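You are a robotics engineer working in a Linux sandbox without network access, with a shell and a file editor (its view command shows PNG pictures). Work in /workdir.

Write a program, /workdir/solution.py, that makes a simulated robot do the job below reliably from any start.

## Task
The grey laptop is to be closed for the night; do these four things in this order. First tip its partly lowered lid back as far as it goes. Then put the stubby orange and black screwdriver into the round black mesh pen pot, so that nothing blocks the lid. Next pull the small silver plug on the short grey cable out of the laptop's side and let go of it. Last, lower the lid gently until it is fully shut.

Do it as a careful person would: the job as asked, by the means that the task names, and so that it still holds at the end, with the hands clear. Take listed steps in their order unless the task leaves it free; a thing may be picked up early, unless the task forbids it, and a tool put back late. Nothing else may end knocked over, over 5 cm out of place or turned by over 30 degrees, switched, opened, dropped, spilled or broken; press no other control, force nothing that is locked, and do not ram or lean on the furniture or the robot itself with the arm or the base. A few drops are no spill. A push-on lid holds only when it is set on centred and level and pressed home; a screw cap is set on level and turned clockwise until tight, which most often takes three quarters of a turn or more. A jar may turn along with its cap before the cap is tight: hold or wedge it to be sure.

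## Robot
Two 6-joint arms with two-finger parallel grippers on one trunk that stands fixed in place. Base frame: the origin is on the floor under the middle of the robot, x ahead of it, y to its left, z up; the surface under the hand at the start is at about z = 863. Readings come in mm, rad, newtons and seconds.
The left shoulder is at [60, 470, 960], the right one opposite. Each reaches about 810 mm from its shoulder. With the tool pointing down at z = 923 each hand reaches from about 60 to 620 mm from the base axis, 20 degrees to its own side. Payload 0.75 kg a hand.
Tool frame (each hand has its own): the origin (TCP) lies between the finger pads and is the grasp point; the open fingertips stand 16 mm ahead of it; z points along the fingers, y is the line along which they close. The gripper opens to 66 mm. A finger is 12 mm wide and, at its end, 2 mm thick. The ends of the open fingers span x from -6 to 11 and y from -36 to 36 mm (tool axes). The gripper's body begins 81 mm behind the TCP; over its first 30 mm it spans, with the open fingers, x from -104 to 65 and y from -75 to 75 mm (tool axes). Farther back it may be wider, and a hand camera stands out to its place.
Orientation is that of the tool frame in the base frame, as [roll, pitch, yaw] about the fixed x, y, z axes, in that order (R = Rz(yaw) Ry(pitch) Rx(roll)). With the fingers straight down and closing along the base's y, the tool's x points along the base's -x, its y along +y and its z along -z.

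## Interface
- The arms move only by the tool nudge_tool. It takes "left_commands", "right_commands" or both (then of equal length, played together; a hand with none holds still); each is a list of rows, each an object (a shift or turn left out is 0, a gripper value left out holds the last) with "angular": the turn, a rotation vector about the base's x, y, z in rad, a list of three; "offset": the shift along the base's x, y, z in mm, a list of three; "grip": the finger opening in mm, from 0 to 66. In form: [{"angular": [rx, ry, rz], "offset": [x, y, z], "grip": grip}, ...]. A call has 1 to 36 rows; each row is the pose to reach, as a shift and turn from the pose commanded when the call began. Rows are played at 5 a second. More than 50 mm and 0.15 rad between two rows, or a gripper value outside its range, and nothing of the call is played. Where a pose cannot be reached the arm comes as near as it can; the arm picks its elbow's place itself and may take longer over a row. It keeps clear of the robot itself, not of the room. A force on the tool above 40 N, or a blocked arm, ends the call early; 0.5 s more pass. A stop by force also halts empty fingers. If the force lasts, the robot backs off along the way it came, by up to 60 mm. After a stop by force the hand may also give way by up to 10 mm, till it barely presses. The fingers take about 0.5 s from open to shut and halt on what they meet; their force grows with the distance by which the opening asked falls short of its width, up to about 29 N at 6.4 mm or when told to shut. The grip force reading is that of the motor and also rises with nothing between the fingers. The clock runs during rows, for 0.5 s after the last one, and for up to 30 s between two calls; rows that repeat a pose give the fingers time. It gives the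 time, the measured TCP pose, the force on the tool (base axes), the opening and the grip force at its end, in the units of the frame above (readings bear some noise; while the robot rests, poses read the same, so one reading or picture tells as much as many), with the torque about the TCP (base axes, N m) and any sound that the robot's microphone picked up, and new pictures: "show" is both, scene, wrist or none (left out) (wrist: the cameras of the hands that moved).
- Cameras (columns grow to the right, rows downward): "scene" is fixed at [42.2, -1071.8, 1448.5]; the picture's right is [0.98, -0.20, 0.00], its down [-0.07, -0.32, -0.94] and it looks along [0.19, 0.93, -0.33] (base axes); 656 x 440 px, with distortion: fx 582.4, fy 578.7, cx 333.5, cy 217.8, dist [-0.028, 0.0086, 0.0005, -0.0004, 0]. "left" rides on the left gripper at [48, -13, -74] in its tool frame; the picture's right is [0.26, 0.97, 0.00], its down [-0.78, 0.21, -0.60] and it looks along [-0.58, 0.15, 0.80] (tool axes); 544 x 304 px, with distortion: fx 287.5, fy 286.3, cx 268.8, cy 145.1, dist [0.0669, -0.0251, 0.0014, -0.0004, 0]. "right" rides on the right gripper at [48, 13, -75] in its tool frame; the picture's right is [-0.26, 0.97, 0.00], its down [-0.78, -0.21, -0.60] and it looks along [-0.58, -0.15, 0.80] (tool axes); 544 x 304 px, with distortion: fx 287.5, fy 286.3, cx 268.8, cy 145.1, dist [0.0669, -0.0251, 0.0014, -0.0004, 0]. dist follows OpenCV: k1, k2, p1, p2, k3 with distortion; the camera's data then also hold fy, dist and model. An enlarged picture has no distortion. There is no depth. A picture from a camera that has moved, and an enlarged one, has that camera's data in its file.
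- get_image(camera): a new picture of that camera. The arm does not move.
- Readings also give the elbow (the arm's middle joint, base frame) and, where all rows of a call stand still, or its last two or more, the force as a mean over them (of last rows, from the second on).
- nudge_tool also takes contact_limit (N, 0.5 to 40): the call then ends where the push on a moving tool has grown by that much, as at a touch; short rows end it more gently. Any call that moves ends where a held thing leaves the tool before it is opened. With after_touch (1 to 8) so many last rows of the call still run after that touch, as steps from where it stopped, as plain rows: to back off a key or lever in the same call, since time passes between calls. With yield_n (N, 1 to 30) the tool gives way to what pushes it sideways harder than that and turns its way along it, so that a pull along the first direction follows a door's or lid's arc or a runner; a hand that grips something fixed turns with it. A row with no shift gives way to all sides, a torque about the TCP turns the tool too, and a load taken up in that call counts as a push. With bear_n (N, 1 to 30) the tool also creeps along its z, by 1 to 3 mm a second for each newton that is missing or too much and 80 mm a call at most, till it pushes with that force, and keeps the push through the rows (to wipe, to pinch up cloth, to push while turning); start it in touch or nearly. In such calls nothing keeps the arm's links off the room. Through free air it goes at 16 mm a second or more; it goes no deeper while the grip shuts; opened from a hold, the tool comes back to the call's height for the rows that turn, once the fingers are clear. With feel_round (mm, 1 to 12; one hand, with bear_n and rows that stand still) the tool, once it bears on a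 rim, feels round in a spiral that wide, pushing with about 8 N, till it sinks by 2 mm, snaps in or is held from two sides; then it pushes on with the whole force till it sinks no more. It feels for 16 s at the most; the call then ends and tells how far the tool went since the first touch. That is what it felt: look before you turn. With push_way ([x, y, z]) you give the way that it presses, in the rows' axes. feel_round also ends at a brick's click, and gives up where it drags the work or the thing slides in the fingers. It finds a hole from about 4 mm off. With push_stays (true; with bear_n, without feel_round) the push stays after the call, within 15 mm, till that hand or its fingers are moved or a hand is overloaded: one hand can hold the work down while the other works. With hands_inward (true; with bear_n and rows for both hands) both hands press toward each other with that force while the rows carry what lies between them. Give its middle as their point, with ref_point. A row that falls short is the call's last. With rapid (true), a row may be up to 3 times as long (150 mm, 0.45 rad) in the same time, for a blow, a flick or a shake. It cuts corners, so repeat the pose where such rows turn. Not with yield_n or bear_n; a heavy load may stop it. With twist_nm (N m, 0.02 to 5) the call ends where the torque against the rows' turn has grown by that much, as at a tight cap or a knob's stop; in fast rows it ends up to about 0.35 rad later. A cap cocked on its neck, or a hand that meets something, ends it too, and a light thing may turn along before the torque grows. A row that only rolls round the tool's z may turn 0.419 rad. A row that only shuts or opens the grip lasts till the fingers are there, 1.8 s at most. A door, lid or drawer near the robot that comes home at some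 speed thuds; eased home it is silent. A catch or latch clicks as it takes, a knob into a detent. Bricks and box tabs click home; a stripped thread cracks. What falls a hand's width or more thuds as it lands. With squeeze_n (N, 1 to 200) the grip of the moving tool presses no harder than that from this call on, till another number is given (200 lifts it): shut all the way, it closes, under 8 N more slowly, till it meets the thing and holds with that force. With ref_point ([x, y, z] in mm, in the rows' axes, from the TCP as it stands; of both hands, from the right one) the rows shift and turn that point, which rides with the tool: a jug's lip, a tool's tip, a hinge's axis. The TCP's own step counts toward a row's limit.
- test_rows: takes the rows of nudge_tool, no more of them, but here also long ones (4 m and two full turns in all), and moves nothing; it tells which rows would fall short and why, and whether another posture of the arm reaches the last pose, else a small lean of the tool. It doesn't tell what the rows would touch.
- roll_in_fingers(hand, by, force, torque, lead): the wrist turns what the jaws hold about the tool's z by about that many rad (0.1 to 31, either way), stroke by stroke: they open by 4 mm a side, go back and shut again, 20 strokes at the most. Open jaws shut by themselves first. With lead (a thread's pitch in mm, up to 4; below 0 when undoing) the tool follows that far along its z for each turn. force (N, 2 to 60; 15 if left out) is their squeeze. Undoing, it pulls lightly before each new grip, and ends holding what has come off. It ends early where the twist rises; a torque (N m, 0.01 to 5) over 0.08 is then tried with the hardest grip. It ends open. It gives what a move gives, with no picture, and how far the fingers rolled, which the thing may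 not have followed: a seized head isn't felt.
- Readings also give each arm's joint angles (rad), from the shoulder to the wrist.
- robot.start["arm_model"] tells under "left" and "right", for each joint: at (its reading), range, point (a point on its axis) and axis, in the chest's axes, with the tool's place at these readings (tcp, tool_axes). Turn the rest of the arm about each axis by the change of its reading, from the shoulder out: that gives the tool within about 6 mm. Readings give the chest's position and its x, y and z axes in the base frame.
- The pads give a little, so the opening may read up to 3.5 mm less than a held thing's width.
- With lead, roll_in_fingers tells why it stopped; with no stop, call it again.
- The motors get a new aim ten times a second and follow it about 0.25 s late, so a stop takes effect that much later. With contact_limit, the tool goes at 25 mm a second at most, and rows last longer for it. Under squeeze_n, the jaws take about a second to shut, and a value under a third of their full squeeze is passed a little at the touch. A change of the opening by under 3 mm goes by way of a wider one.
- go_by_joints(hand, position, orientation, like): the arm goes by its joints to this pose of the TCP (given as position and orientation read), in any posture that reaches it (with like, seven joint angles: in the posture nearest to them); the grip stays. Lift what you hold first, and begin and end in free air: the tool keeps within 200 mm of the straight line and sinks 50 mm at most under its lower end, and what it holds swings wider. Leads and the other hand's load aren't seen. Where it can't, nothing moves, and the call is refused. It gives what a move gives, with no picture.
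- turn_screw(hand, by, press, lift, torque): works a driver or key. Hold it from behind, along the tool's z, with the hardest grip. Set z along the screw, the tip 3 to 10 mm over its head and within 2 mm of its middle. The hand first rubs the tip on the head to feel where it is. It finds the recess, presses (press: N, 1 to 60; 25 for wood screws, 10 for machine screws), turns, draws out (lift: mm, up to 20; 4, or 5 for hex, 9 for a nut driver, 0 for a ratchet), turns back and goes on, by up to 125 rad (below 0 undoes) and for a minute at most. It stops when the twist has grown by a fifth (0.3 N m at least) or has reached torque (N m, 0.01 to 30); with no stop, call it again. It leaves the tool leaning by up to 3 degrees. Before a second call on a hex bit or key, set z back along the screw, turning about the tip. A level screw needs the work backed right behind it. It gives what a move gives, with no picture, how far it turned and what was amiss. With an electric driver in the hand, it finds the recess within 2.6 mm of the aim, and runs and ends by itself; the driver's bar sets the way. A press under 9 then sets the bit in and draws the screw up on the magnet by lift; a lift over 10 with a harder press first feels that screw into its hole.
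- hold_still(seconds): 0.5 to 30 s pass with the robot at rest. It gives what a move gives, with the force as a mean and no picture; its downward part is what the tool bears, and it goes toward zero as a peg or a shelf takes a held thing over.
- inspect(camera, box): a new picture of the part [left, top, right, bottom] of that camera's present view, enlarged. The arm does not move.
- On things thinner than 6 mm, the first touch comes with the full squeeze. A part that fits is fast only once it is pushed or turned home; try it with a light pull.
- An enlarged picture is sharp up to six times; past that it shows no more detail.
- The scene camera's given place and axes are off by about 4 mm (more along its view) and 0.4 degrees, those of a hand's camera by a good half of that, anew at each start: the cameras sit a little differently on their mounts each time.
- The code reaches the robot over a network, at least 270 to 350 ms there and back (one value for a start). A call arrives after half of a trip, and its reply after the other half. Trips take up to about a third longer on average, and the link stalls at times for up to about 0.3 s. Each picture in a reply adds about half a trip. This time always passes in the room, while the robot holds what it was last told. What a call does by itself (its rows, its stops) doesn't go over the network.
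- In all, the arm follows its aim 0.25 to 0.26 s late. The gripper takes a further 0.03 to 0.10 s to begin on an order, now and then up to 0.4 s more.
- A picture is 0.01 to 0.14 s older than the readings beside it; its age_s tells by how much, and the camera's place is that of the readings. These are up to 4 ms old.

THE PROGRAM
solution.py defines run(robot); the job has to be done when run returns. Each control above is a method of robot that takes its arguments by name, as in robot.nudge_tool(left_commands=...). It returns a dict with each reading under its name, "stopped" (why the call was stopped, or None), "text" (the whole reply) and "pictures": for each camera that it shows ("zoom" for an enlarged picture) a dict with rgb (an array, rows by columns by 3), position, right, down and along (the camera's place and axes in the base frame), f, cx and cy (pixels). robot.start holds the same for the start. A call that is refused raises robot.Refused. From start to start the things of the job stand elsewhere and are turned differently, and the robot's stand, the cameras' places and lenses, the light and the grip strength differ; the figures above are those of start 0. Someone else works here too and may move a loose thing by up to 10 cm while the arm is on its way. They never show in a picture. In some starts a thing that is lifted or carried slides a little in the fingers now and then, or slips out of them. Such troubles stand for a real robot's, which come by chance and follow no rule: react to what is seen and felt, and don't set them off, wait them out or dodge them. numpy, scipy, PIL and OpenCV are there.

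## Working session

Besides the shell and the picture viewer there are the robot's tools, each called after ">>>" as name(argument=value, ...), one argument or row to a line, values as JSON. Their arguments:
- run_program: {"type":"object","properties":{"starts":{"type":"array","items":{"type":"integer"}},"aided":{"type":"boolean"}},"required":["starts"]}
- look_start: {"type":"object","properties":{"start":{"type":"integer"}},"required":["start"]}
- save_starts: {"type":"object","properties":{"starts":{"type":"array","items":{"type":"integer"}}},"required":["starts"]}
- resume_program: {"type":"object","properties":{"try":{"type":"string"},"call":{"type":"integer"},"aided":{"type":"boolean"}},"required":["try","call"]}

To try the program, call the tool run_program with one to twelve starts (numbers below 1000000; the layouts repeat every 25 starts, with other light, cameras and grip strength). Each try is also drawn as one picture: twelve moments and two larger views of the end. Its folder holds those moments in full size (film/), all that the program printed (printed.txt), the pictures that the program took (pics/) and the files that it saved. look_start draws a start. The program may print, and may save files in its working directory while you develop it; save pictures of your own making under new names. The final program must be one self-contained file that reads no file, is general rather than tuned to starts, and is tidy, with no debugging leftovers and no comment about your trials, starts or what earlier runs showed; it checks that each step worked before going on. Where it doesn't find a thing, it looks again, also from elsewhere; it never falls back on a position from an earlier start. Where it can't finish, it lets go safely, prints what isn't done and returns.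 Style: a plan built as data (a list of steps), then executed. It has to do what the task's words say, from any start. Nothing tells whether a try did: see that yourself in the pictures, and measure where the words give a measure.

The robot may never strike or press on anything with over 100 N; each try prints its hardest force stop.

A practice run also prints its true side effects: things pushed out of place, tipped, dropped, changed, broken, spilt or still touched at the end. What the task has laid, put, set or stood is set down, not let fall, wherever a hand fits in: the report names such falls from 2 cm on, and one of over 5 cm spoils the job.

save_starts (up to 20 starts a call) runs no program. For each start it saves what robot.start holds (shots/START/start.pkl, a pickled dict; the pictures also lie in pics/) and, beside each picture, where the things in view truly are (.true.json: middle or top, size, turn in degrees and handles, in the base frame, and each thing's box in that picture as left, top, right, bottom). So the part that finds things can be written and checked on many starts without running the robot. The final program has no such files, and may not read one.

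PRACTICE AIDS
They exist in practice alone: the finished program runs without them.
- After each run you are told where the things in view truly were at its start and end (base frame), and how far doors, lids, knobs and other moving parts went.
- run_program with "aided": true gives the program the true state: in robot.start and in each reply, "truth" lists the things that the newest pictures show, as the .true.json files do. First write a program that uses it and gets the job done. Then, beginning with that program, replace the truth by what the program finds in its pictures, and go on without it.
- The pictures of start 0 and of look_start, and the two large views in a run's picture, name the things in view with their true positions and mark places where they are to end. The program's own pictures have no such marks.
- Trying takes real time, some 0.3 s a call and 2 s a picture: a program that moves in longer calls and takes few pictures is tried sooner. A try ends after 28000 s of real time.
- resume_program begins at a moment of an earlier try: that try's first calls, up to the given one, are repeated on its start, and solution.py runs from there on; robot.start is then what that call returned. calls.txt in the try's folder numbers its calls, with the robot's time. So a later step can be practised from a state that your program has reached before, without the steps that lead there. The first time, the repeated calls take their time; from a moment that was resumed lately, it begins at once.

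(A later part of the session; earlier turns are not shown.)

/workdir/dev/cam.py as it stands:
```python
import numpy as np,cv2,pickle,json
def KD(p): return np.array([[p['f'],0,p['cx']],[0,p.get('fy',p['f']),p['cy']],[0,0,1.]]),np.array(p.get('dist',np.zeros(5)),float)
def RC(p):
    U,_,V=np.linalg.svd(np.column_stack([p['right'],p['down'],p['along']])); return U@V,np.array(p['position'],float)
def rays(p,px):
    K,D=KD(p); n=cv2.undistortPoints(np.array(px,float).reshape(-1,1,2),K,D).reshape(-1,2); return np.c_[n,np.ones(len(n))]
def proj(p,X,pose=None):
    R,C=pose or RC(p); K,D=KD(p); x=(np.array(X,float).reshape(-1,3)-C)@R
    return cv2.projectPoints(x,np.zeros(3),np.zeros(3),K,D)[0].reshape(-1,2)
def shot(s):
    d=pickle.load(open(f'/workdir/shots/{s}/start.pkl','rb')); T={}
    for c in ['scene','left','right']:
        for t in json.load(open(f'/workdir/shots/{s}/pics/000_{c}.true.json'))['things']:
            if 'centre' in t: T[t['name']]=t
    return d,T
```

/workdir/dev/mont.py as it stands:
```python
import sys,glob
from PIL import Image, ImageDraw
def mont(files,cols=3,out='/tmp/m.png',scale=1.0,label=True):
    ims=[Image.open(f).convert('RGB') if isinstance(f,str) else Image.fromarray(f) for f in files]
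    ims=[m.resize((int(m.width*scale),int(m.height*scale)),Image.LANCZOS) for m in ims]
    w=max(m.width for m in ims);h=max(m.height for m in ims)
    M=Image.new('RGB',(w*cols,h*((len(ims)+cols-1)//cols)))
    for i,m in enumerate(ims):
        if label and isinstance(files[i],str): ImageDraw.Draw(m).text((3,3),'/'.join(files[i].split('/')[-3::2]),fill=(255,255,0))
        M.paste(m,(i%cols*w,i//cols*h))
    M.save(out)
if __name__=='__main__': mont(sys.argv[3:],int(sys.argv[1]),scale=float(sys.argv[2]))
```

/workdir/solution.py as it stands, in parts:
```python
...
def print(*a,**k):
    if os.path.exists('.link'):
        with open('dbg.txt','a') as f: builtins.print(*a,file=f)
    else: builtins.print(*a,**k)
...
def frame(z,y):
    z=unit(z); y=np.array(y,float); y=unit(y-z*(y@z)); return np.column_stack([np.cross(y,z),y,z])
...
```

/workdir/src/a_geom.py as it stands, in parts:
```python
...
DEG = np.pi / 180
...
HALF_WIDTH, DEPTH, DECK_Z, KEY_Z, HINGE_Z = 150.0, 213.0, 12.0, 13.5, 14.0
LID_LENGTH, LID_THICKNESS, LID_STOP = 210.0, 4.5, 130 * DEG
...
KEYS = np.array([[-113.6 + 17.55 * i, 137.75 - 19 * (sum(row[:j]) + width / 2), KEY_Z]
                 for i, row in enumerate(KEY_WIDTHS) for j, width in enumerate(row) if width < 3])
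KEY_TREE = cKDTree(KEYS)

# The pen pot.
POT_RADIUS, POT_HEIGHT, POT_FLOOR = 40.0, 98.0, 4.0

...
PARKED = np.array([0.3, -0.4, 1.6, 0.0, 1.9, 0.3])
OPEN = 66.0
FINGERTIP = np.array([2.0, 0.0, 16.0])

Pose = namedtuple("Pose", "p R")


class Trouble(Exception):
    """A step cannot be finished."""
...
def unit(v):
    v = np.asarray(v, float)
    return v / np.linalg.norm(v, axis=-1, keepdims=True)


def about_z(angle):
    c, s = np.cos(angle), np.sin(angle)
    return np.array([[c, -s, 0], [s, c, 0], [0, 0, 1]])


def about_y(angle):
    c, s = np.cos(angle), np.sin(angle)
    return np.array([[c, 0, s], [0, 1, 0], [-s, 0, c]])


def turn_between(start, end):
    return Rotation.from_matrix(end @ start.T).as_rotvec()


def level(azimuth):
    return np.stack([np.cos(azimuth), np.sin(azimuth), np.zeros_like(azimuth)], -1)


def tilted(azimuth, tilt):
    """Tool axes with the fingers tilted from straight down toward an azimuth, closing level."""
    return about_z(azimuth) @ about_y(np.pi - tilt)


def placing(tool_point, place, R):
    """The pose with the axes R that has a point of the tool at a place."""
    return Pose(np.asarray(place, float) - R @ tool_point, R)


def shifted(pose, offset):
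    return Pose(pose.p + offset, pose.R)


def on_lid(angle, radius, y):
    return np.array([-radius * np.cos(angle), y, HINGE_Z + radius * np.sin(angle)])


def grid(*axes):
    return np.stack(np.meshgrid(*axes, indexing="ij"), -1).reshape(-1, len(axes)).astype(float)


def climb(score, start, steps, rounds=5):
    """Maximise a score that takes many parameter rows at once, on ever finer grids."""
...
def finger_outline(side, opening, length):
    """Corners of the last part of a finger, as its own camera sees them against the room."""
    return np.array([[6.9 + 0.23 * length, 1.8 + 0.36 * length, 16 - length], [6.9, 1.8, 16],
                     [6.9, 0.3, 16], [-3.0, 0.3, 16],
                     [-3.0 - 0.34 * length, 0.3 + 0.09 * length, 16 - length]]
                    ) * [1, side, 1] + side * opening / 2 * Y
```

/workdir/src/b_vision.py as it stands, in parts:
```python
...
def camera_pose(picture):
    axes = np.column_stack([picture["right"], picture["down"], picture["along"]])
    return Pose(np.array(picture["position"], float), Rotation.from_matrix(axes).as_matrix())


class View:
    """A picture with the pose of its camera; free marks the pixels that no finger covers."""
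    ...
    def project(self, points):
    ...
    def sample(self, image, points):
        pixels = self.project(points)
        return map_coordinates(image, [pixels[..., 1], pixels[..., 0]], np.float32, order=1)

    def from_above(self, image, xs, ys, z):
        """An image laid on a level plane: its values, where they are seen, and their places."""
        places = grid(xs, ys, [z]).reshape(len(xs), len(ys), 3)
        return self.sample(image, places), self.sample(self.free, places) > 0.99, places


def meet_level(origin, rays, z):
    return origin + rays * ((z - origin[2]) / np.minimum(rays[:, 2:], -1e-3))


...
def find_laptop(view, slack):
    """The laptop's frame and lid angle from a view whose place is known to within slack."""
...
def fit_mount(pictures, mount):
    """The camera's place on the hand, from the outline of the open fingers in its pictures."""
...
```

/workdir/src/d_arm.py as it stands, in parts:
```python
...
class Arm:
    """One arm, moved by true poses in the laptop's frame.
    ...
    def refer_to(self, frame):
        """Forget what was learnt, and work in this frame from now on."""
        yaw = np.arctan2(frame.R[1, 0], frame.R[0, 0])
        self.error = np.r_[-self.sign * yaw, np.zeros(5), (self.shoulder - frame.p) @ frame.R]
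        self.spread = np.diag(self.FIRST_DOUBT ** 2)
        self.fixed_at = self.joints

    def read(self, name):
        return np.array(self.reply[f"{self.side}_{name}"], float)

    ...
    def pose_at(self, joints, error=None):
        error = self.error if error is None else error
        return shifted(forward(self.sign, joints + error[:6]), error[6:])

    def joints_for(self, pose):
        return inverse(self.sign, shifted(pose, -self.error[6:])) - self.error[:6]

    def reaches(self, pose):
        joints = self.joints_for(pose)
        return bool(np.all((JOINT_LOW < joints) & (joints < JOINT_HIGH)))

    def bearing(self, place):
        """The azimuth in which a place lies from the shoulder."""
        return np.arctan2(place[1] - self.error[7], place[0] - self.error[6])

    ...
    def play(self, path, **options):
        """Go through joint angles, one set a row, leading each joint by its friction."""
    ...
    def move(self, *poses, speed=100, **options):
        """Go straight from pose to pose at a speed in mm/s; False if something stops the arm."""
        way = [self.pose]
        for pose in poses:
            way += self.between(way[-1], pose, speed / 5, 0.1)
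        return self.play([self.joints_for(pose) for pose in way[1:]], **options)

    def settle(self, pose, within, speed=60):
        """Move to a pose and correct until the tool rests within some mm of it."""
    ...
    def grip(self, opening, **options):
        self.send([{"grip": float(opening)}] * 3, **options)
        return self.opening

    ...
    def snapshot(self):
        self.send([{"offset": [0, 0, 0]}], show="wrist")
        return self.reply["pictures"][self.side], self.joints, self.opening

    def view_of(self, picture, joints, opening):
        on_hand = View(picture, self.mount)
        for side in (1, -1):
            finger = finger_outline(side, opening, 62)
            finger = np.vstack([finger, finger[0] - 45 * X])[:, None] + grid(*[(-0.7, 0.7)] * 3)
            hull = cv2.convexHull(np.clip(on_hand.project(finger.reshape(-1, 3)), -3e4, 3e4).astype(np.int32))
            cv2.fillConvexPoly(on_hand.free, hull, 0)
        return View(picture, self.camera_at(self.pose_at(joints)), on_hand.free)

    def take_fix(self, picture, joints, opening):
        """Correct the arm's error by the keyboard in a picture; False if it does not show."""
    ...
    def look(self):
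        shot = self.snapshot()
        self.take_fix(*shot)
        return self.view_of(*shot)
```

View /tmp/m.png

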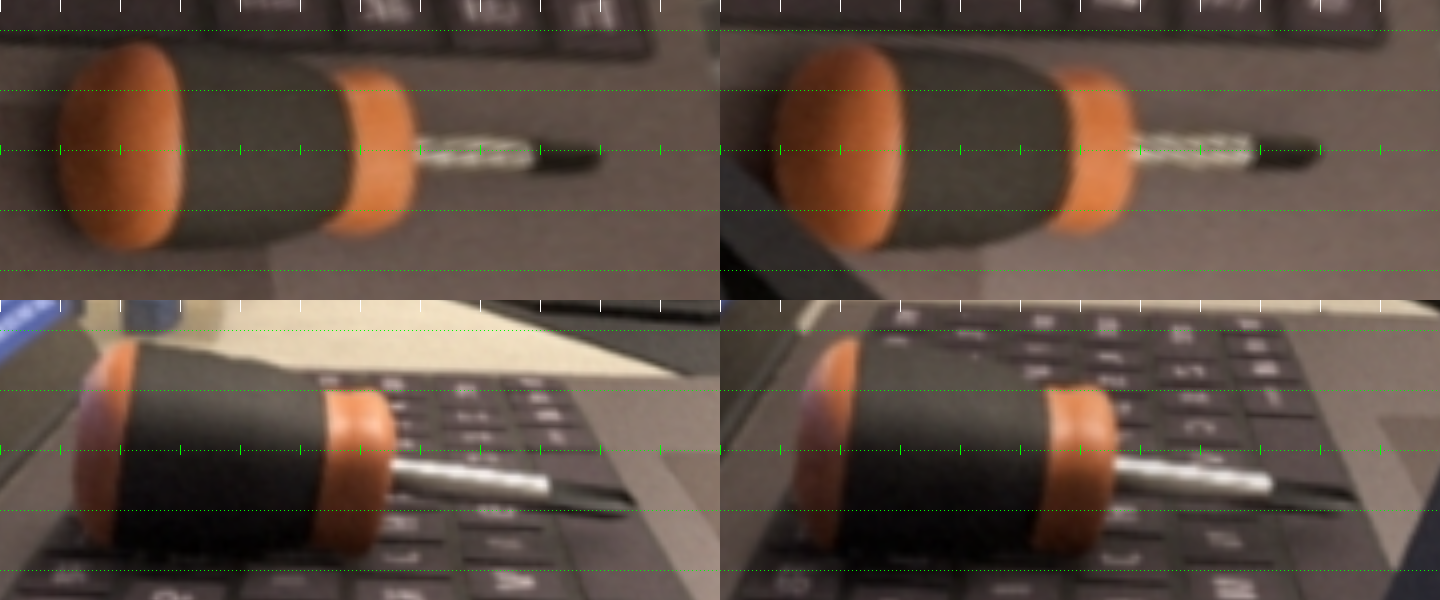

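```bash
cd /workdir; python3 - <<'E'
s=open('src/a_geom.py').read()
s=s.replace('''# The pen pot.
''','''SOCKET = np.array([-43.0, -HALF_WIDTH, 7.0])
PLUG_WIDTH, PLUG_LENGTH, PLUG_TONGUE = 11.0, 19.0, 7.0

# The screwdriver: its handle's radius by the distance from the butt, and where it is held.
HANDLE = np.array([[0, 0], [1, 7], [3, 12], [5.5, 15.5], [8.5, 17.3], [16, 17.3], [25, 16.5],
                   [33, 15], [41, 13], [45, 13.2], [49, 13.5], [52.5, 11.5], [53.5, 3]])
BLACK_FROM, BLACK_TO, HOLD_AT, HOLD_RADIUS, HOLD_TO_TIP = 8.5, 41.0, 16.0, 17.3, 78.0
RESTING_DIP = 6 * DEG

# The pen pot.
''').replace("KEY_TREE = cKDTree(KEYS)\n\n","KEY_TREE = cKDTree(KEYS)\n")
s=s.replace('''FINGERTIP = np.array([2.0, 0.0, 16.0])
''','''FINGERTIP = np.array([2.0, 0.0, 16.0])
PAD = np.array([1.5, 0.0, 7.0])
''').replace('''Pose = namedtuple("Pose", "p R")
''','''Pose = namedtuple("Pose", "p R")
Screwdriver = namedtuple("Screwdriver", "hold azimuth")
''')
open('src/a_geom.py','w').write(s)
s=open('src/d_arm.py').read()
s=s.replace("finger = np.vstack([finger, finger[0] - 45 * X])[:, None]","finger = np.vstack([finger, finger[0] - 45 * X + side * 25 * Y])[:, None]")
open('src/d_arm.py','w').write(s)
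E
cat > src/c_things.py <<'E'

def orange(view):
    """The broad orange patches of a picture; thin wires are left out."""
    red, green, blue = cv2.GaussianBlur(view.rgb, (0, 0), 0.7).astype(np.float32).transpose(2, 0, 1)
    mask = (red > 75) & (red > 1.42 * green) & (red < 3.2 * green) & (green - blue > 0.16 * (red - blue)) & (red > 2.1 * blue)
    return cv2.morphologyEx(mask.astype(np.uint8), cv2.MORPH_OPEN, np.ones((3, 3))) * view.free


def support_height(places):
    on_deck = (abs(places[..., 0] + DEPTH / 2) < DEPTH / 2) & (abs(places[..., 1]) < HALF_WIDTH)
    on_keys = (abs(places[..., 0] + 70) < 53) & (abs(places[..., 1]) < 138)
    return np.where(on_keys, KEY_Z, np.where(on_deck, DECK_Z, 0.0))


def handle_cover(view, mask, holds, axes):
    """For each pose of the handle: the pixels that should be orange, and how well they are."""
    middle, change = (HANDLE[1:] + HANDLE[:-1]) / 2, np.diff(HANDLE, axis=0)
    spokes = np.arange(20) * np.pi / 10
    across = unit(np.cross(axes, Z + 0.01 * X))
    outward = (np.cos(spokes)[:, None] * across[:, None] + np.sin(spokes)[:, None] * np.cross(axes, across)[:, None])[:, None]
    holds, axes = holds[:, None, None], axes[:, None, None]
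    (along, radius), (d_along, d_radius) = middle.T[..., None, None], change.T[..., None, None]
    points = holds + (along - HOLD_AT) * axes + radius * outward
    sight = unit(view.pose.p - points)
    depth = np.maximum((points - view.pose.p) @ view.pose.R[:, 2], 10)
    facing = (sight * (d_along * outward - d_radius * axes) * radius).sum(-1) * np.pi / 10
    area = np.maximum(facing, 0) * (view.focal[0] / depth) ** 2 / np.maximum(-sight @ view.pose.R[:, 2], 0.3)
    area *= view.sample(view.free, points)
    behind = (np.linalg.norm(np.cross(holds - points, sight), axis=-1) < HOLD_RADIUS) & ((sight * axes).sum(-1) < 0)
    area[behind & (middle[:, :1] > BLACK_TO)] = 0
    black = (BLACK_FROM < middle[:, 0]) & (middle[:, 0] < BLACK_TO)
    hits = (area * view.sample(mask, points)).sum(2)
    return area[:, ~black].sum((1, 2)), hits[:, ~black].sum(1) - 0.5 * hits[:, black].sum(1)


def find_screwdriver(views):
    """The screwdriver where it lies on the laptop or the bench, or None."""
    masks = [orange(view) for view in views]
    seeds = []
    for view, mask in zip(views, masks):
        _, _, stats, centres = cv2.connectedComponentsWithStats(mask.astype(np.uint8))
        for area, centre in zip(stats[1:, cv2.CC_STAT_AREA], centres[1:]):
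            place = meet_level(view.pose.p, view.rays(centre), DECK_Z + HOLD_RADIUS)[0]
            size = area * ((place - view.pose.p) @ view.pose.R[:, 2] / view.focal[0]) ** 2
            if 70 < size < 2500 and np.linalg.norm(place[:2] + [DEPTH / 2, 0]) < 350:
                seeds.append((size, place))

    def lying(rows):
        holds = np.c_[rows[:, :2], support_height(rows) + HOLD_RADIUS]
        return holds, level(rows[:, 2]) * np.cos(RESTING_DIP) - Z * np.sin(RESTING_DIP)

    def overlap(rows, masks, seen):
        due, hits = np.sum([handle_cover(view, mask, *lying(rows)) for view, mask in zip(views, masks)], 0)
        return 2 * hits / (due + seen + 40)

    best, best_score, tried = None, 0.5, []
    for _, seed in sorted(seeds, key=lambda s: -s[0]):
        if len(tried) == 6 or any(np.linalg.norm(seed - other) < 25 for other in tried):
            continue
        tried.append(seed)
        seen = 0
        for view, mask in zip(views, masks):
            if mask.any():
                places = meet_level(view.pose.p, view.rays(np.argwhere(mask)[:, ::-1]), seed[2])
                seen += (np.linalg.norm(places - seed, axis=1) < 75).sum()
        soft, sharp = ([cv2.GaussianBlur(mask, (0, 0), width) for mask in masks] for width in (3, 0.8))
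        rows = np.array([[*(seed - back * level(azimuth))[:2], azimuth]
                         for azimuth in np.arange(0, 360, 15) * DEG for back in (-12, 10, 31)])
        for row in rows[np.argsort(-overlap(rows, soft, seen))[:5]]:
            row, _ = climb(lambda r: overlap(r, soft, seen), row, (4, 4, 0.2), 2)
            row, score = climb(lambda r: overlap(r, sharp, seen), row, (1, 1, 0.05), 2)
            if score > best_score:
                best, best_score = Screwdriver(lying(row[None])[0][0], row[2]), score
    NOTE("screwdriver", best, best_score)  #DEV
    return best


def orange_in_pot(view, pot):
    """The area of orange, in square mm, that shows through the pot's mouth."""
    span = np.arange(-POT_RADIUS, POT_RADIUS)
    mask, _, places = view.from_above(orange(view), pot[0] + span, pot[1] + span, POT_HEIGHT)
    mask = cv2.morphologyEx(mask, cv2.MORPH_OPEN, np.ones((5, 5)))
    return mask[np.linalg.norm((places - pot)[..., :2], axis=-1) < POT_RADIUS - 4].sum()


def find_pot(views, around, reach):
    """The middle of the pot's foot, where edges ring both its mouth and its floor, or None."""
    span = np.arange(-reach - 45, reach + 46)
    dx, dy = np.mgrid[-44:45, -44:45]
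    rings = []
    for height, radius in ((POT_HEIGHT - 2, POT_RADIUS - 2), (POT_FLOOR + 1, POT_RADIUS - 3)):
        ring = np.exp(-((np.hypot(dx, dy) - radius) / 2.8) ** 4)
        ring, twice = ring / ring.sum(), 2 * np.arctan2(dy, dx)
        votes, shown = 0, 0.25
        for view in views:
            grey = np.log(view.rgb.mean(2, dtype=np.float32) + 10)
            grey, seen, places = view.from_above(grey, around[0] + span, around[1] + span, height)
            seen = cv2.erode(seen.astype(np.float32), np.ones((5, 5)))
            gx, gy = np.gradient(cv2.GaussianBlur(grey, (0, 0), 0.9))
            strength = seen / (gx ** 2 + gy ** 2 + 0.02 ** 2)
            votes += (cv2.filter2D((gx ** 2 - gy ** 2) * strength, -1, ring * np.cos(twice))
                      + cv2.filter2D(2 * gx * gy * strength, -1, ring * np.sin(twice)))
            shown += cv2.filter2D(seen, -1, ring)
        rings.append(votes / shown)
    score = (0.6 * rings[0] + 0.4 * rings[1])[45:-45, 45:-45]
    best = np.unravel_index(score.argmax(), score.shape)
    NOTE("pot", places[45:-45, 45:-45][best], score.max(), [r[45:-45, 45:-45][best] for r in rings], score[np.linalg.norm(places[45:-45, 45:-45] - places[45:-45, 45:-45][best], axis=-1) > 20].max())  #DEV
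    return places[45:-45, 45:-45][best] * [1, 1, 0] if score[best] > 0.25 else None


def find_plug(view):
    """The middle of the plug's silver body near the socket and its turn from straight, or None."""
    xs, ys = SOCKET[0] + np.arange(-55, 55, 0.5), SOCKET[1] + np.arange(-80, 12, 0.5)
    grey, seen, places = view.from_above(np.log(view.rgb.mean(2, dtype=np.float32) + 10), xs, ys, SOCKET[2] + 1.5)
    grey = np.where(seen, grey, np.median(grey[seen]) if seen.any() else 0)
    grey = cv2.morphologyEx(grey.astype(np.float32), cv2.MORPH_OPEN, np.ones((5, 5)))
    dx, dy = np.mgrid[-16:16.1:0.5, -16:16.1:0.5]
    best, best_score = None, 0.35
    for turn in np.arange(-60, 61, 5) * DEG:
        side, along = abs(dx * np.cos(turn) + dy * np.sin(turn)), abs(dy * np.cos(turn) - dx * np.sin(turn))
        outside = np.maximum(side - PLUG_WIDTH / 2, along - PLUG_LENGTH / 2)
        body, border = outside < 0, (0 < outside) & (outside < 3)
        score = cv2.filter2D(grey, -1, body / body.sum() - border / border.sum()) * seen * (ys < SOCKET[1] - 5)
        if score.max() > best_score:
            place = places[np.unravel_index(score.argmax(), score.shape)]
            best, best_score = (np.r_[place[:2], SOCKET[2]], turn), score.max()
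    NOTE("plug", best, best_score)  #DEV
    return best

E
cat > src/e_job.py <<'E'

# ---------------------------------------------------------------- the workplace

HAND_BODY = np.vstack([grid([-104, -70], [-30, 0, 30], [-81, -115, -150]),
                       grid([-35, 0, 35], [-75, -38, 0, 38, 75], [-81, -115]),
                       grid([65], [-35, 0, 35], [-81, -115]),
                       grid([-35, 35], [-40, 40], [-150, -190, -230])])
APRON, APRON_HEIGHT, CLUTTER_HEIGHT = 80.0, 28.0, 100.0


class Bench:
    """The robot, what is known of the things before it, and safe ways to move among them."""

    def __init__(self, robot):
        self.robot = robot
        self.left, self.right = Arm(robot, "left"), Arm(robot, "right")
        self.frame = self.lid = self.pot = self.busy = None
        self.surveyed = set()

    def is_clear(self, pose, fingers=True, load=()):
        """Whether the hand and its load keep off the laptop, the pot and the clutter round them."""
        tips = [finger_outline(side, OPEN, length) for side in (1, -1) for length in (30, 65)]
        points = pose.p + np.vstack([HAND_BODY, *tips, *load]) @ pose.R.T
        x, y, z = points.T
        near = (abs(x + DEPTH / 2) < DEPTH / 2 + APRON) & (abs(y) < HALF_WIDTH + APRON)
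        low = z < np.where(near, APRON_HEIGHT, CLUTTER_HEIGHT)
        if low[:len(points) if fingers else len(HAND_BODY)].any():
            return False
        if self.pot is not None and np.any((np.hypot(x - self.pot[0], y - self.pot[1]) < POT_RADIUS + 22) & (z < POT_HEIGHT + 15)):
            return False
        up = on_lid(self.lid, 1, 0) - HINGE_Z * Z
        nearest = np.clip((points - HINGE_Z * Z) @ up, 0, LID_LENGTH)[:, None] * up + HINGE_Z * Z
        nearest[:, 1] = np.clip(y, -HALF_WIDTH, HALF_WIDTH)
        return np.linalg.norm(points - nearest, axis=1).min() > 22

    def route(self, arm, start, end, load=()):
        """Joint angles on a clear way between two poses, rising no more than needed, or None."""
        for height in max(start.p[2], end.p[2]) + np.array([-np.inf, 0, 30, 60, 100, 150]):
            stops = [start] + [shifted(pose, max(height - pose.p[2], 0) * Z) for pose in (start, end)] + [end]
            if height > -np.inf and not all(arm.reaches(pose) for pose in stops[1:3]):
                continue
            path = []
            for first, second in zip(stops, stops[1:]):
                low, high = arm.joints_for(first), arm.joints_for(second)
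                count = int(np.ceil(max(abs(high - low).max() / 0.11, np.linalg.norm(second.p - first.p) / 30)))
                path += list(np.linspace(low, high, count + 1)[1:])
            clear = [self.is_clear(arm.pose_at(joints), load=load) for joints in path]
            if all(clear[1:-1]):
                return path
        return None

    def travel(self, arm, pose, load=()):
        if self.busy not in (None, arm):
            self.park(self.busy)
        self.busy = arm
        path = self.route(arm, arm.pose, pose, load)
        if path is None:
            raise Trouble("the arm has no clear way")
        return arm.play(path)

    def park(self, arm):
        self.busy = arm
        self.travel(arm, arm.pose_at(PARKED))
        self.busy = None

    def go_see(self, arm, target, distance, lean, azimuth, load=()):
        """Bring a hand's camera to bear on a place, from as near that direction as it can."""
        sight = arm.mount.p + distance * unit([-0.37, -0.1 * arm.sign, 0.93])
        changes = grid(np.arange(-120, 121, 15) * DEG, np.arange(-16, 41, 8) * DEG)
        for swing, tip in sorted(changes, key=lambda change: np.hypot(change[0], 2 * change[1])):
            pose = placing(sight, target, tilted(azimuth + swing, lean + tip - 22 * DEG))
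            if arm.reaches(pose) and self.is_clear(pose, load=load) and self.route(arm, arm.pose, pose, load) is not None:
                return self.travel(arm, pose, load)
        return False

    def survey(self, arm, vantages):
        """Views from several vantages; an arm's first survey also tells how its camera sits."""
        shots = [arm.snapshot() for vantage in vantages if self.go_see(arm, *vantage)]
        if shots and arm not in self.surveyed:
            arm.mount = fit_mount([self.robot.start["pictures"][arm.side]] + [shot[0] for shot in shots], arm.mount)
        views = []
        for shot in shots:
            if arm.take_fix(*shot):
                self.surveyed.add(arm)
            views.append(arm.view_of(*shot))
        return views

    def get_bearings(self, arm):
        """Look at the keyboard until the arm knows where its hand truly is."""
        for distance in (250, 200, 300):
            if arm in self.surveyed:
                return
            side = arm.sign * DEG
            self.survey(arm, [([-95, 0, KEY_Z], distance, 42 * DEG, 20 * side),
                              ([-80, 0, KEY_Z], distance - 30, 55 * DEG, 55 * side),
                              ([-40, 0, KEY_Z], distance, 50 * DEG, 5 * side)])
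        if arm not in self.surveyed:
            raise Trouble(f"the {arm.side} camera does not find the keyboard")

    def locate_laptop(self):
        """Find the screen with the scene camera, else with the hands' cameras from several places."""
        def pictures():
            yield self.robot.start["pictures"]["scene"], 8
            for arm in (self.right, self.left):
                arm.play(np.linspace(arm.joints, PARKED, 15))
            yield self.robot.get_image(camera="scene")["pictures"]["scene"], 8
            for arm in (self.right, self.left):
                for y, azimuth in ((-250, 45), (-150, 30), (-80, 15), (-150, 0)):
                    arm.move(Pose(np.array([200, arm.sign * y, 300]), tilted(arm.sign * azimuth * DEG, 35 * DEG)), speed=150)
                    yield arm.snapshot()[0], 20
                    yield self.robot.get_image(camera="scene")["pictures"]["scene"], 8
                arm.play(np.linspace(arm.joints, PARKED, 15))

        for picture, slack in pictures():
            found = find_laptop(View(picture, camera_pose(picture)), slack)
            if found:
                self.frame, self.lid = found
                for arm in (self.right, self.left):
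                    arm.refer_to(self.frame)
                self.park(self.right)
                return

    def measure_lid(self, arm):
        """The lid's angle as a hand's camera sees it from the side, or None."""
        views = self.survey(arm, [([-30, 30 * arm.sign, 20], 280, lean * DEG, arm.sign * azimuth * DEG)
                                  for lean, azimuth in ((52, 65), (45, 50))])
        angles = [angle for angle in map(lid_angle, views) if angle is not None]
        NOTE("lid", np.array(angles) / DEG)  #DEV
        return float(np.mean(angles)) if angles else None


# ---------------------------------------------------------------- the lid

def lid_sweep(arm, contact, arc):
    """Poses that carry a point of the hand along (angle, radius) pairs round the hinge."""
    for y, tilt in ((70, 35), (90, 35), (105, 40), (115, 48), (120, 55)):
        R = tilted(arm.sign * np.pi / 2, tilt * DEG)
        poses = [placing(contact, on_lid(angle, radius, -arm.sign * y), R) for angle, radius in arc]
        if all(map(arm.reaches, poses)):
            return poses
    raise Trouble("the lid is out of reach")


def tip_lid_back(bench, attempt):
    arm = bench.left
    bench.get_bearings(arm)
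    before, end = bench.lid - 13 * DEG, LID_STOP + (1 + 2 * attempt) * DEG
    arc = [(angle, 190) for angle in np.linspace(before, end, 25)]
    poses = lid_sweep(arm, FINGERTIP + 5 * X, [(before, 250)] + arc + [(end - 6 * DEG, 192), (end - 25 * DEG, 215)])
    bench.travel(arm, poses[0])
    arm.grip(0, squeeze_n=8)
    if arm.move(*poses[1:-5], speed=60):
        arm.move(*poses[-5:-2], speed=20)
    NOTE("pushed", arm.pose.p - poses[-3].p); DEVSHOT(bench)  #DEV
    bench.lid = LID_STOP
    arm.move(poses[-2], speed=20)
    arm.move(poses[-1])
    arm.grip(OPEN, squeeze_n=200)


def lid_is_back(bench):
    angle = bench.measure_lid(bench.left)
    if angle is not None:
        bench.lid = min(angle, LID_STOP)
    return angle is not None and angle > LID_STOP - 1.5 * DEG


def shut_lid(bench, attempt):
    """Hook the far finger over the lid's edge, draw it down, and ease it home."""
    arm = bench.left
    bench.measure_lid(arm)
    behind, home = bench.lid + 11 * DEG, (LID_THICKNESS - 5 - 4 * attempt) / 188
    angles = np.r_[np.arange(behind, 10 * DEG, -4 * DEG), 8 * DEG, home]
    arc = [(angle, np.interp(angle, (90 * DEG, 140 * DEG), (188, 197))) for angle in angles]
    hook = FINGERTIP + 5 * X - arm.sign * OPEN / 2 * Y
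    above = on_lid(*arc[0], 0) + (60 - HINGE_Z) * Z
    poses = lid_sweep(arm, hook, [(np.arctan2(above[2], -above[0]), np.linalg.norm(above))] + arc)
    bench.travel(arm, poses[0])
    arm.settle(poses[0], 3)
    DEVSHOT(bench, arm)  #DEV
    for i in range(1, len(poses) - 2, 4): arm.move(*poses[i:min(i + 4, len(poses) - 2)], speed=60); DEVSHOT(bench, arm)  #DEV
    #if arm.move(*poses[1:-2], speed=60):
    arm.move(*poses[-2:], speed=12)
    NOTE("home", arm.pose.p + arm.pose.R @ hook); DEVSHOT(bench, arm)  #DEV
    bench.lid = 0.0
    arm.move(shifted(arm.pose, 70 * Z), speed=60)


def lid_is_shut(bench):
    return bench.measure_lid(bench.left) is None


# ---------------------------------------------------------------- the screwdriver

Carry = namedtuple("Carry", "arm pick drop load")
POT_LEAN, POT_SHIFT = 24 * DEG, 10.0


def locate_pot(bench):
    """Look for the pot round the laptop, beginning on the side of the arm that is to fill it."""
    arm = bench.right
    for place in ([-230, -150, 40], [-110, -230, 40], [-280, -20, 40], [0, -230, 40], [-260, 130, 40]):
        azimuth = arm.bearing(place)
        views = bench.survey(arm, [(place, 300, 20 * DEG, azimuth + swing * DEG) for swing in (-25, 25)])
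        pot = find_pot(views, place, 130) if views else None
        if pot is not None:
            bench.pot = pot
            return
    raise Trouble("the pen pot is not to be seen")


def look_into_pot(bench, load=()):
    """A fresh view down into the pot, whose place is brought up to date; None if it is gone."""
    arm = bench.right
    if not bench.go_see(arm, bench.pot + 60 * Z, 230, 4 * DEG, arm.bearing(bench.pot), load):
        return None
    view = arm.look()
    pot = find_pot([view], bench.pot, 110)
    if pot is not None:
        bench.pot = pot
    return None if pot is None else view


def locate_screwdriver(bench):
    """Search the laptop's deck, then the bench round it, with both hands' cameras."""
    searches = [(bench.right, [-130, 0]), (bench.right, [-90, -80]), (bench.left, [-120, 70]),
                (bench.right, [-150, -210]), (bench.right, [-260, -60]), (bench.left, [-240, 100]),
                (bench.left, [-110, 220]), (bench.right, [-290, -190])]
    for arm, (x, y) in searches:
        bench.get_bearings(arm)
        place = [x, y, DECK_Z]
        views = bench.survey(arm, [(place, 290, 30 * DEG, arm.bearing(place) - arm.sign * swing * DEG) for swing in (0, 40)])
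        screwdriver = find_screwdriver(views) or find_screwdriver(views[-1:])
        if screwdriver:
            return screwdriver
    raise Trouble("the screwdriver is not to be seen")


def holding(hold, azimuth, tilt, flip):
    return placing(PAD, hold, tilted(azimuth, tilt) @ about_z(flip))


def backed_off(pose, distance=60):
    return shifted(pose, distance * (0.25 * Z - 0.85 * pose.R[:, 2]))


def can_work_at(bench, arm, pose):
    poses = (pose, backed_off(pose), shifted(pose, 35 * Z))
    return all(map(arm.reaches, poses)) and all(bench.is_clear(p, fingers=False) for p in poses)


def load_points(tilt, flip):
    """Points of the held screwdriver in the tool frame."""
    axis = (tilted(0, tilt) @ about_z(flip)).T @ about_y(RESTING_DIP) @ X
    return [PAD + length * axis for length in (35, HOLD_TO_TIP)]


def way_into_pot(bench, arm, tilt, flip, pick):
    """Poses that lower the screwdriver tip first and leaning, till the fingers near the rim."""
    hand_tilt = tilt + RESTING_DIP + POT_LEAN - np.pi / 2
    depth = np.interp(-hand_tilt / DEG, (0, 20, 30, 40, 50), (17, 15, 9, 3, -2))
    ways = []
    for azimuth in np.arange(0, 360, 15) * DEG:
        way = [holding(bench.pot - back * level(azimuth) + (POT_HEIGHT + height) * Z, azimuth, hand_tilt, flip)
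               for back, height in ((28, 100), (28, 55), (POT_SHIFT, 25), (POT_SHIFT, -depth))]
        if all(map(arm.reaches, way)) and bench.is_clear(way[0]):
            joints = arm.joints_for(way[0])
            ways.append((np.linalg.norm(joints - arm.joints_for(pick)) + abs(joints[5]) / 2, way))
    return min(ways, key=lambda way: way[0])[1] if ways else None


def grasp_for_pot(bench, screwdriver):
    """A hold from behind the butt, which lets the screwdriver be stood in the pot, or None."""
    for tilt, flip, arm in itertools.product(np.array([38, 44, 32, 27]) * DEG, (0, np.pi), (bench.right, bench.left)):
        pick = holding(*screwdriver, tilt, flip)
        if can_work_at(bench, arm, pick) and way_into_pot(bench, arm, tilt, flip, pick):
            return arm, tilt, flip, None
    return None


def grasp_for_turning(bench, screwdriver):
    """A hold from above and a place on the palm rest from which grasp_for_pot works, or None."""
    rests = [Screwdriver(np.array([-172, y, DECK_Z + HOLD_RADIUS]), azimuth * DEG)
             for y, azimuth in grid((20, 55, -15, 90), (30, 10, 50, -10))]
    rests = [rest for rest in rests if all(grasp_for_pot(bench, rest._replace(azimuth=rest.azimuth + off)) for off in (-0.2, 0.2))]
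    for tilt in np.array([0, 12, -12, 24, -24, 36, -36]) * DEG:
        for arm, rest, flip in itertools.product((bench.right, bench.left), rests, (0, np.pi)):
            if all(can_work_at(bench, arm, holding(*thing, tilt, flip)) for thing in (screwdriver, rest)):
                return arm, tilt, flip, rest
    return None


def holds_screwdriver(arm):
    return 22 < arm.opening < 40


def pick_up(bench, arm, screwdriver, tilt, flip):
    """Close in with a fresh look at each stop, grip and lift; False if it is not held."""
    bench.get_bearings(arm)
    pick = holding(*screwdriver, tilt, flip)
    bench.travel(arm, backed_off(pick))
    for distance in (25, 0):
        seen = find_screwdriver([arm.look()])
        if seen is None:
            return False
        planned, pick = pick, holding(*seen, tilt, flip)
        strayed = np.linalg.norm(pick.p - planned.p) + 40 * np.linalg.norm(turn_between(planned.R, pick.R))
        if strayed > 12 + distance or not arm.reaches(pick):
            arm.move(backed_off(planned))
            return False
        if not arm.settle(backed_off(pick, distance), 2):
            arm.move(backed_off(pick))
            return False
    NOTE("at pick", arm.pose.p - pick.p); DEVSHOT(bench, arm)  #DEV
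    arm.grip(42)
    arm.grip(0)
    if holds_screwdriver(arm):
        arm.move(shifted(arm.pose, 35 * Z), speed=60)
        DEVSHOT(bench, arm)  #DEV
    return holds_screwdriver(arm)


def let_go(arm, opening):
    arm.grip(opening)
    arm.move(backed_off(arm.pose), speed=60)
    arm.grip(OPEN)


def stow_screwdriver(bench, attempt):
    bench.get_bearings(bench.right)
    if bench.pot is None:
        locate_pot(bench)
    for _ in range(6):
        screwdriver = locate_screwdriver(bench)
        grasp = grasp_for_pot(bench, screwdriver) or grasp_for_turning(bench, screwdriver)
        if grasp is None:
            raise Trouble("the screwdriver lies where no hand can take it")
        arm, tilt, flip, rest = grasp
        NOTE("grasp", arm.side, tilt / DEG, flip, rest)  #DEV
        load = load_points(tilt, flip)
        if not pick_up(bench, arm, screwdriver, tilt, flip):
            let_go(arm, OPEN)
        elif rest:
            down = holding(*rest, tilt, flip)
            if bench.travel(arm, shifted(down, 35 * Z), load) and holds_screwdriver(arm):
                arm.settle(shifted(down, 10 * Z), 3)
                arm.move(shifted(down, -1.5 * Z), speed=20)
                DEVSHOT(bench, arm)  #DEV
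            let_go(arm, 56)
        else:
            way = way_into_pot(bench, arm, tilt, flip, arm.pose)
            if bench.travel(arm, way[0], load) and holds_screwdriver(arm):
                DEVSHOT(bench, arm)  #DEV
                arm.move(*way[1:3], speed=60)
                DEVSHOT(bench, arm)  #DEV
                arm.move(way[3], speed=30)
                NOTE("in pot", arm.pose.p - way[3].p); DEVSHOT(bench, arm)  #DEV
            let_go(arm, 41)
            return


def screwdriver_is_stowed(bench):
    view = look_into_pot(bench)
    NOTE("orange in pot", view and orange_in_pot(view, bench.pot))  #DEV
    return view is not None and orange_in_pot(view, bench.pot) > 120


# ---------------------------------------------------------------- the plug

PLUG_GAP, PULL = 24.0, 20.0


def plug_grasp(arm, plug):
    """The most upright pose in reach with the fingertips astride the plug, just off the bench."""
    tips = np.vstack([finger_outline(side, PLUG_GAP, 0) for side in (1, -1)])
    for lean, tilt in ((0, 10), (4, 12), (8, 15), (12, 20), (16, 25), (20, 28), (25, 30)):
        R = about_y(-lean * DEG) @ tilted(np.pi / 2, tilt * DEG)
        height = 0.5 - (tips @ R.T)[:, 2].min()
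        pad = FINGERTIP + Z * (plug[2] - height - (R @ FINGERTIP)[2]) / R[2, 2]
        pose = placing(pad, plug - 2.5 * Y, R)
        if all(map(arm.reaches, (pose, backed_off(pose), shifted(pose, -1.5 * PULL * Y)))):
            return pose
    raise Trouble("the plug is out of reach")


def plug_gap(plug):
    """How far the front of the plug's body is from the socket."""
    place, turn = plug
    return np.linalg.norm(place + PLUG_LENGTH / 2 * level(turn + np.pi / 2) - SOCKET)


def locate_plug(bench):
    arm = bench.right
    for distance, lean, azimuth in ((190, 25, 80), (170, 35, 50), (220, 20, 20)):
        for view in bench.survey(arm, [(SOCKET - 15 * Y, distance, lean * DEG, azimuth * DEG)]):
            plug = find_plug(view)
            if plug:
                return plug
    raise Trouble("the plug is not to be seen")


def pull_plug(bench, attempt):
    arm = bench.right
    plug = locate_plug(bench)
    bench.travel(arm, backed_off(plug_grasp(arm, plug[0])))
    arm.grip(PLUG_GAP + 10)
    for distance in (30, 14):
        arm.settle(backed_off(plug_grasp(arm, plug[0]), distance), 1.5)
        plug = find_plug(arm.look()) or plug
    arm.grip(PLUG_GAP)
    grasp = plug_grasp(arm, plug[0])
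    arm.settle(grasp, 1.2, speed=25)
    NOTE("at plug", arm.pose.p - grasp.p, grasp.R[:, 2]); DEVSHOT(bench, arm)  #DEV
    if abs(arm.grip(0) - PLUG_WIDTH + 1) < 4:
        DEVSHOT(bench, arm)  #DEV
        arm.move(shifted(arm.pose, -PULL * Y), speed=15)
        NOTE("pulled", arm.pose.p - grasp.p); DEVSHOT(bench, arm)  #DEV
    let_go(arm, PLUG_GAP)


def plug_is_out(bench):
    return plug_gap(locate_plug(bench)) > PLUG_TONGUE + 3


# ---------------------------------------------------------------- the plan

Step = namedtuple("Step", "name act is_done attempts")
PLAN = [
    Step("tip the lid back", tip_lid_back, lid_is_back, 3),
    Step("put the screwdriver into the pen pot", stow_screwdriver, screwdriver_is_stowed, 4),
    Step("pull the plug", pull_plug, plug_is_out, 4),
    Step("shut the lid", shut_lid, lid_is_shut, 1),
]


def run(robot):
    bench = Bench(robot)
    DEVBENCH(bench)  #DEV
    done = 0
    try:
        bench.locate_laptop()
        for step in PLAN:
            for attempt in range(step.attempts):
                NOTE("STEP", step.name, attempt)  #DEV
                step.act(bench, attempt)
                if step.is_done(bench):
                    break
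            else:
                raise Trouble("its check kept failing")
            done += 1
        bench.park(bench.busy)
    except (Trouble, robot.Refused) as trouble:
        print(f"Stopped: {trouble}. Not done: {', '.join(step.name for step in PLAN[done:])}.")
E
cat > src/z_dev.py <<'E'

# dev harness
import pickle, time, traceback
np.set_printoptions(precision=2, suppress=True, linewidth=220, legacy="1.25")
_LOG, _B = [], []
def NOTE(*a):
    with open("dbg.txt", "a") as f: print(*[round(float(x), 3) if isinstance(x, (float, np.floating)) else x for x in a], file=f)
def DEVBENCH(b): _B.append(b)
SHOTS = True
def DEVSHOT(bench, arm=None):
    if not SHOTS: return
    a = arm or bench.busy
    p = bench.robot.start["pictures"]["scene"]; c = View(p, camera_pose(p)).project(bench.frame.p + bench.frame.R @ a.pose.p)
    w = 170 * p["f"] / np.linalg.norm(bench.frame.p - p["position"]) * (1.6 if a.side == "left" else .8)
    c = np.clip(c, [w, w * .67], [655 - w, 439 - w * .67])
    bench.robot.inspect(camera="scene", box=[int(c[0] - w), int(c[1] - w * .67), int(c[0] + w), int(c[1] + w * .67)])
    if arm: bench.robot.get_image(camera=arm.side)
_fix, _view = Arm.take_fix, Arm.view_of
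def _take_fix(self, *shot):
    a = self.pose_at(shot[1]); ok = _fix(self, *shot); b = self.pose_at(shot[1])
    NOTE("  fix", self.side, "pic", shot[0].get("n"), ok, b.p - a.p, turn_between(a.R, b.R) / DEG)
    _LOG.append(dict(side=self.side, n=shot[0].get("n"), picture={k: v for k, v in shot[0].items() if k != "rgb"}, joints=shot[1], opening=shot[2], error=self.error.copy(), mount=tuple(self.mount), ok=ok))
    return ok
Arm.take_fix = _take_fix
class _Spy:
    def __init__(s, r): s.r, s.n, s.start, s.Refused = r, 0, r.start, r.Refused
    def __getattr__(s, name):
        def call(**k):
            import glob
            o = getattr(s.r, name)(**k); s.n += 1
            for c, p in o.get("pictures", {}).items():
                fs = sorted(glob.glob(f"pics/*_{c}.png")); p["n"] = fs[-1][5:-4] if fs else None
                if name != "nudge_tool": NOTE("  pic", p["n"])
            if name == "nudge_tool":
                side = "left" if "left_commands" in k else "right"; rows = k[side + "_commands"]
                odd = [l for l in o["text"].split("\n") if not l.startswith(("left_", "right_", "time_s", "chest", "pictures")) and "allow a turn" not in l]
                a = getattr(_B[0], side); p = a.pose_at(np.delete(o[side + "_joint angles"], 2))
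                if "show" not in k or odd: NOTE("   #%d" % s.n, o["time_s"], side[0], len(rows), p.p.round(1), "w", o[side + "_grip_width"], "F", o[side + "_wrist_force"], "ODD %s" % odd if odd else "")
            return o
        return call
_run = run
def run(robot):
    t = time.time()
    try: _run(_Spy(robot))
    finally:
        NOTE("real", time.time() - t, "cpu", time.process_time()); pickle.dump(_LOG, open("log.pkl", "wb"))
E
cat > build.sh <<'E'
#!/bin/bash
cd /workdir
if [ "$1" = final ]; then cat src/[a-y]_*.py | grep -v '#DEV' > solution.py; else cat src/*.py > solution.py; [ "$1" = quiet ] && sed -i 's/^SHOTS = True/SHOTS = False/' solution.py; fi
python3 -m py_compile solution.py
E
chmod +x build.sh; ./build.sh
cat > dev/lib.py <<'E'
import sys,time,pickle,glob; sys.path.insert(0,'/workdir/dev')
from mont import mont
from cam import shot
exec(''.join(open(f).read() for f in sorted(glob.glob('/workdir/src/[a-y]_*.py'))))
np.set_printoptions(precision=2,suppress=True,linewidth=200,legacy="1.25")
NOTE=lambda *a: print(*[round(float(x), 3) if isinstance(x, (float, np.floating)) else x for x in a])
class Rb: pass
def views(run):
    rb=Rb();rb.start=shot(0)[0];out={}
    for d in pickle.load(open(f'/workdir/runs/{run}/log.pkl','rb')):
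        A=Arm(rb,d['side']);A.error=d['error'];A.mount=Pose(*d['mount']);p=dict(d['picture'])
        p['rgb']=cv2.imread(f'/workdir/runs/{run}/pics/{d["n"]}.png')[...,::-1]
        v=A.view_of(p,d['joints'],d['opening']);v.d=d;v.arm=A;v.tool=A.pose_at(d['joints']);out[int(d['n'][:3])]=v
    return out
E
cat > /tmp/t.py <<'E'
exec(open('/workdir/dev/lib.py').read())
for s in range(25):
    d,T=shot(s);rb=Rb();rb.start=d;B=Bench(rb);fr=Pose(np.r_[T['laptop lid']['pivot'][:2],863.],about_z(23*DEG))
    for a in(B.left,B.right):a.refer_to(fr)
    B.lid=130*DEG;B.pot=np.array([-259,-150,0.])
    S=T['stubby screwdriver'];az=(S['yaw']-23)*DEG;c=(np.array(S['centre'])-fr.p)@fr.R-31*level(az);c[2]=29.3
    t=time.time();sd=Screwdriver(c,az);g=grasp_for_pot(B,sd) or grasp_for_turning(B,sd)
    pg=plug_grasp(B.right,SOCKET-11*Y)
    print(s,c,round(az/DEG),g and (g[0].side,round(g[1]/DEG),round(g[2]),g[3] and (g[3].hold[1],round(g[3].azimuth/DEG))),pg.R[:,2],'%.1f'%(time.time()-t))
E
python3 /tmp/t.py
```

```text
0 [-128.76   10.69   29.3 ] -159 ('left', 0, 0, (20.0, 30)) [ 0.    0.17 -0.98] 0.2
1 [-128.15  -66.66   29.3 ] 105 ('right', 38, 0, None) [ 0.    0.17 -0.98] 0.0
2 [-176.24  -12.53   29.3 ] 26 ('left', 0, 0, (20.0, 30)) [ 0.07  0.21 -0.98] 0.2
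3 [-147.61   40.99   29.3 ] 88 ('right', 38, 0, None) [ 0.07  0.21 -0.98] 0.0
4 [-183.29   41.28   29.3 ] 58 ('right', 38, 0, None) [ 0.    0.17 -0.98] 0.0
5 [-111.79   19.86   29.3 ] 108 ('right', 38, 0, None) [ 0.    0.17 -0.98] 0.0
6 [-183.26   33.43   29.3 ] 73 ('right', 38, 0, None) [ 0.    0.17 -0.98] 0.0
7 [-130.24   11.71   29.3 ] 134 ('left', 0, 0, (20.0, 30)) [ 0.    0.17 -0.98] 0.2
8 [-117.82  -23.89   29.3 ] 6 ('right', 38, 0, None) [ 0.    0.17 -0.98] 0.0
9 [-122.33   40.05   29.3 ] 117 ('right', 38, 0, None) [ 0.    0.17 -0.98] 0.0
10 [-199.48  -22.43   29.3 ] 3 ('left', 0, 0, (20.0, 30)) [ 0.07  0.21 -0.98] 0.2
11 [-96.65  14.92  29.3 ] -190 ('right', -12, 0, (20.0, -10)) [ 0.    0.17 -0.98] 0.2
12 [-40.09 -17.15  29.3 ] -187 None [ 0.    0.17 -0.98] 0.2
13 [-89.01 -85.08  29.3 ] 138 ('right', 0, 0, (20.0, 30)) [ 0.    0.17 -0.98] 0.2
14 [-178.71   16.86   29.3 ] 48 ('right', 27, 0, None) [ 0.2   0.34 -0.92] 0.0
15 [-102.62  -26.97   29.3 ] 22 ('right', 38, 0, None) [ 0.    0.17 -0.98] 0.0
16 [-130.1    25.64   29.3 ] -106 ('left', 0, 0, (20.0, 30)) [ 0.07  0.21 -0.98] 0.2
17 [-71.36 -81.63  29.3 ] -190 None [ 0.    0.17 -0.98] 0.2
18 [-103.     36.24   29.3 ] -142 ('left', 0, 0, (20.0, 30)) [ 0.    0.17 -0.98] 0.2
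19 [-140.96  -34.01   29.3 ] 147 ('right', 0, 3, (20.0, 10)) [ 0.07  0.21 -0.98] 0.2
20 [-119.57  116.7    29.3 ] -147 ('left', 0, 0, (20.0, 30)) [ 0.07  0.21 -0.98] 0.2
21 [-110.26  -80.84   29.3 ] -164 ('right', 0, 3, (20.0, 10)) [ 0.    0.17 -0.98] 0.2
22 [-137.69   55.     29.3 ] -107 ('left', 0, 0, (20.0, 30)) [ 0.07  0.21 -0.98] 0.2
23 [-151.06  -57.21   29.3 ] -31 ('right', 44, 0, None) [ 0.07  0.21 -0.98] 0.0
24 [-143.06  -76.18   29.3 ] -115 ('right', 0, 0, (20.0, 30)) [ 0.    0.17 -0.98] 0.2
```

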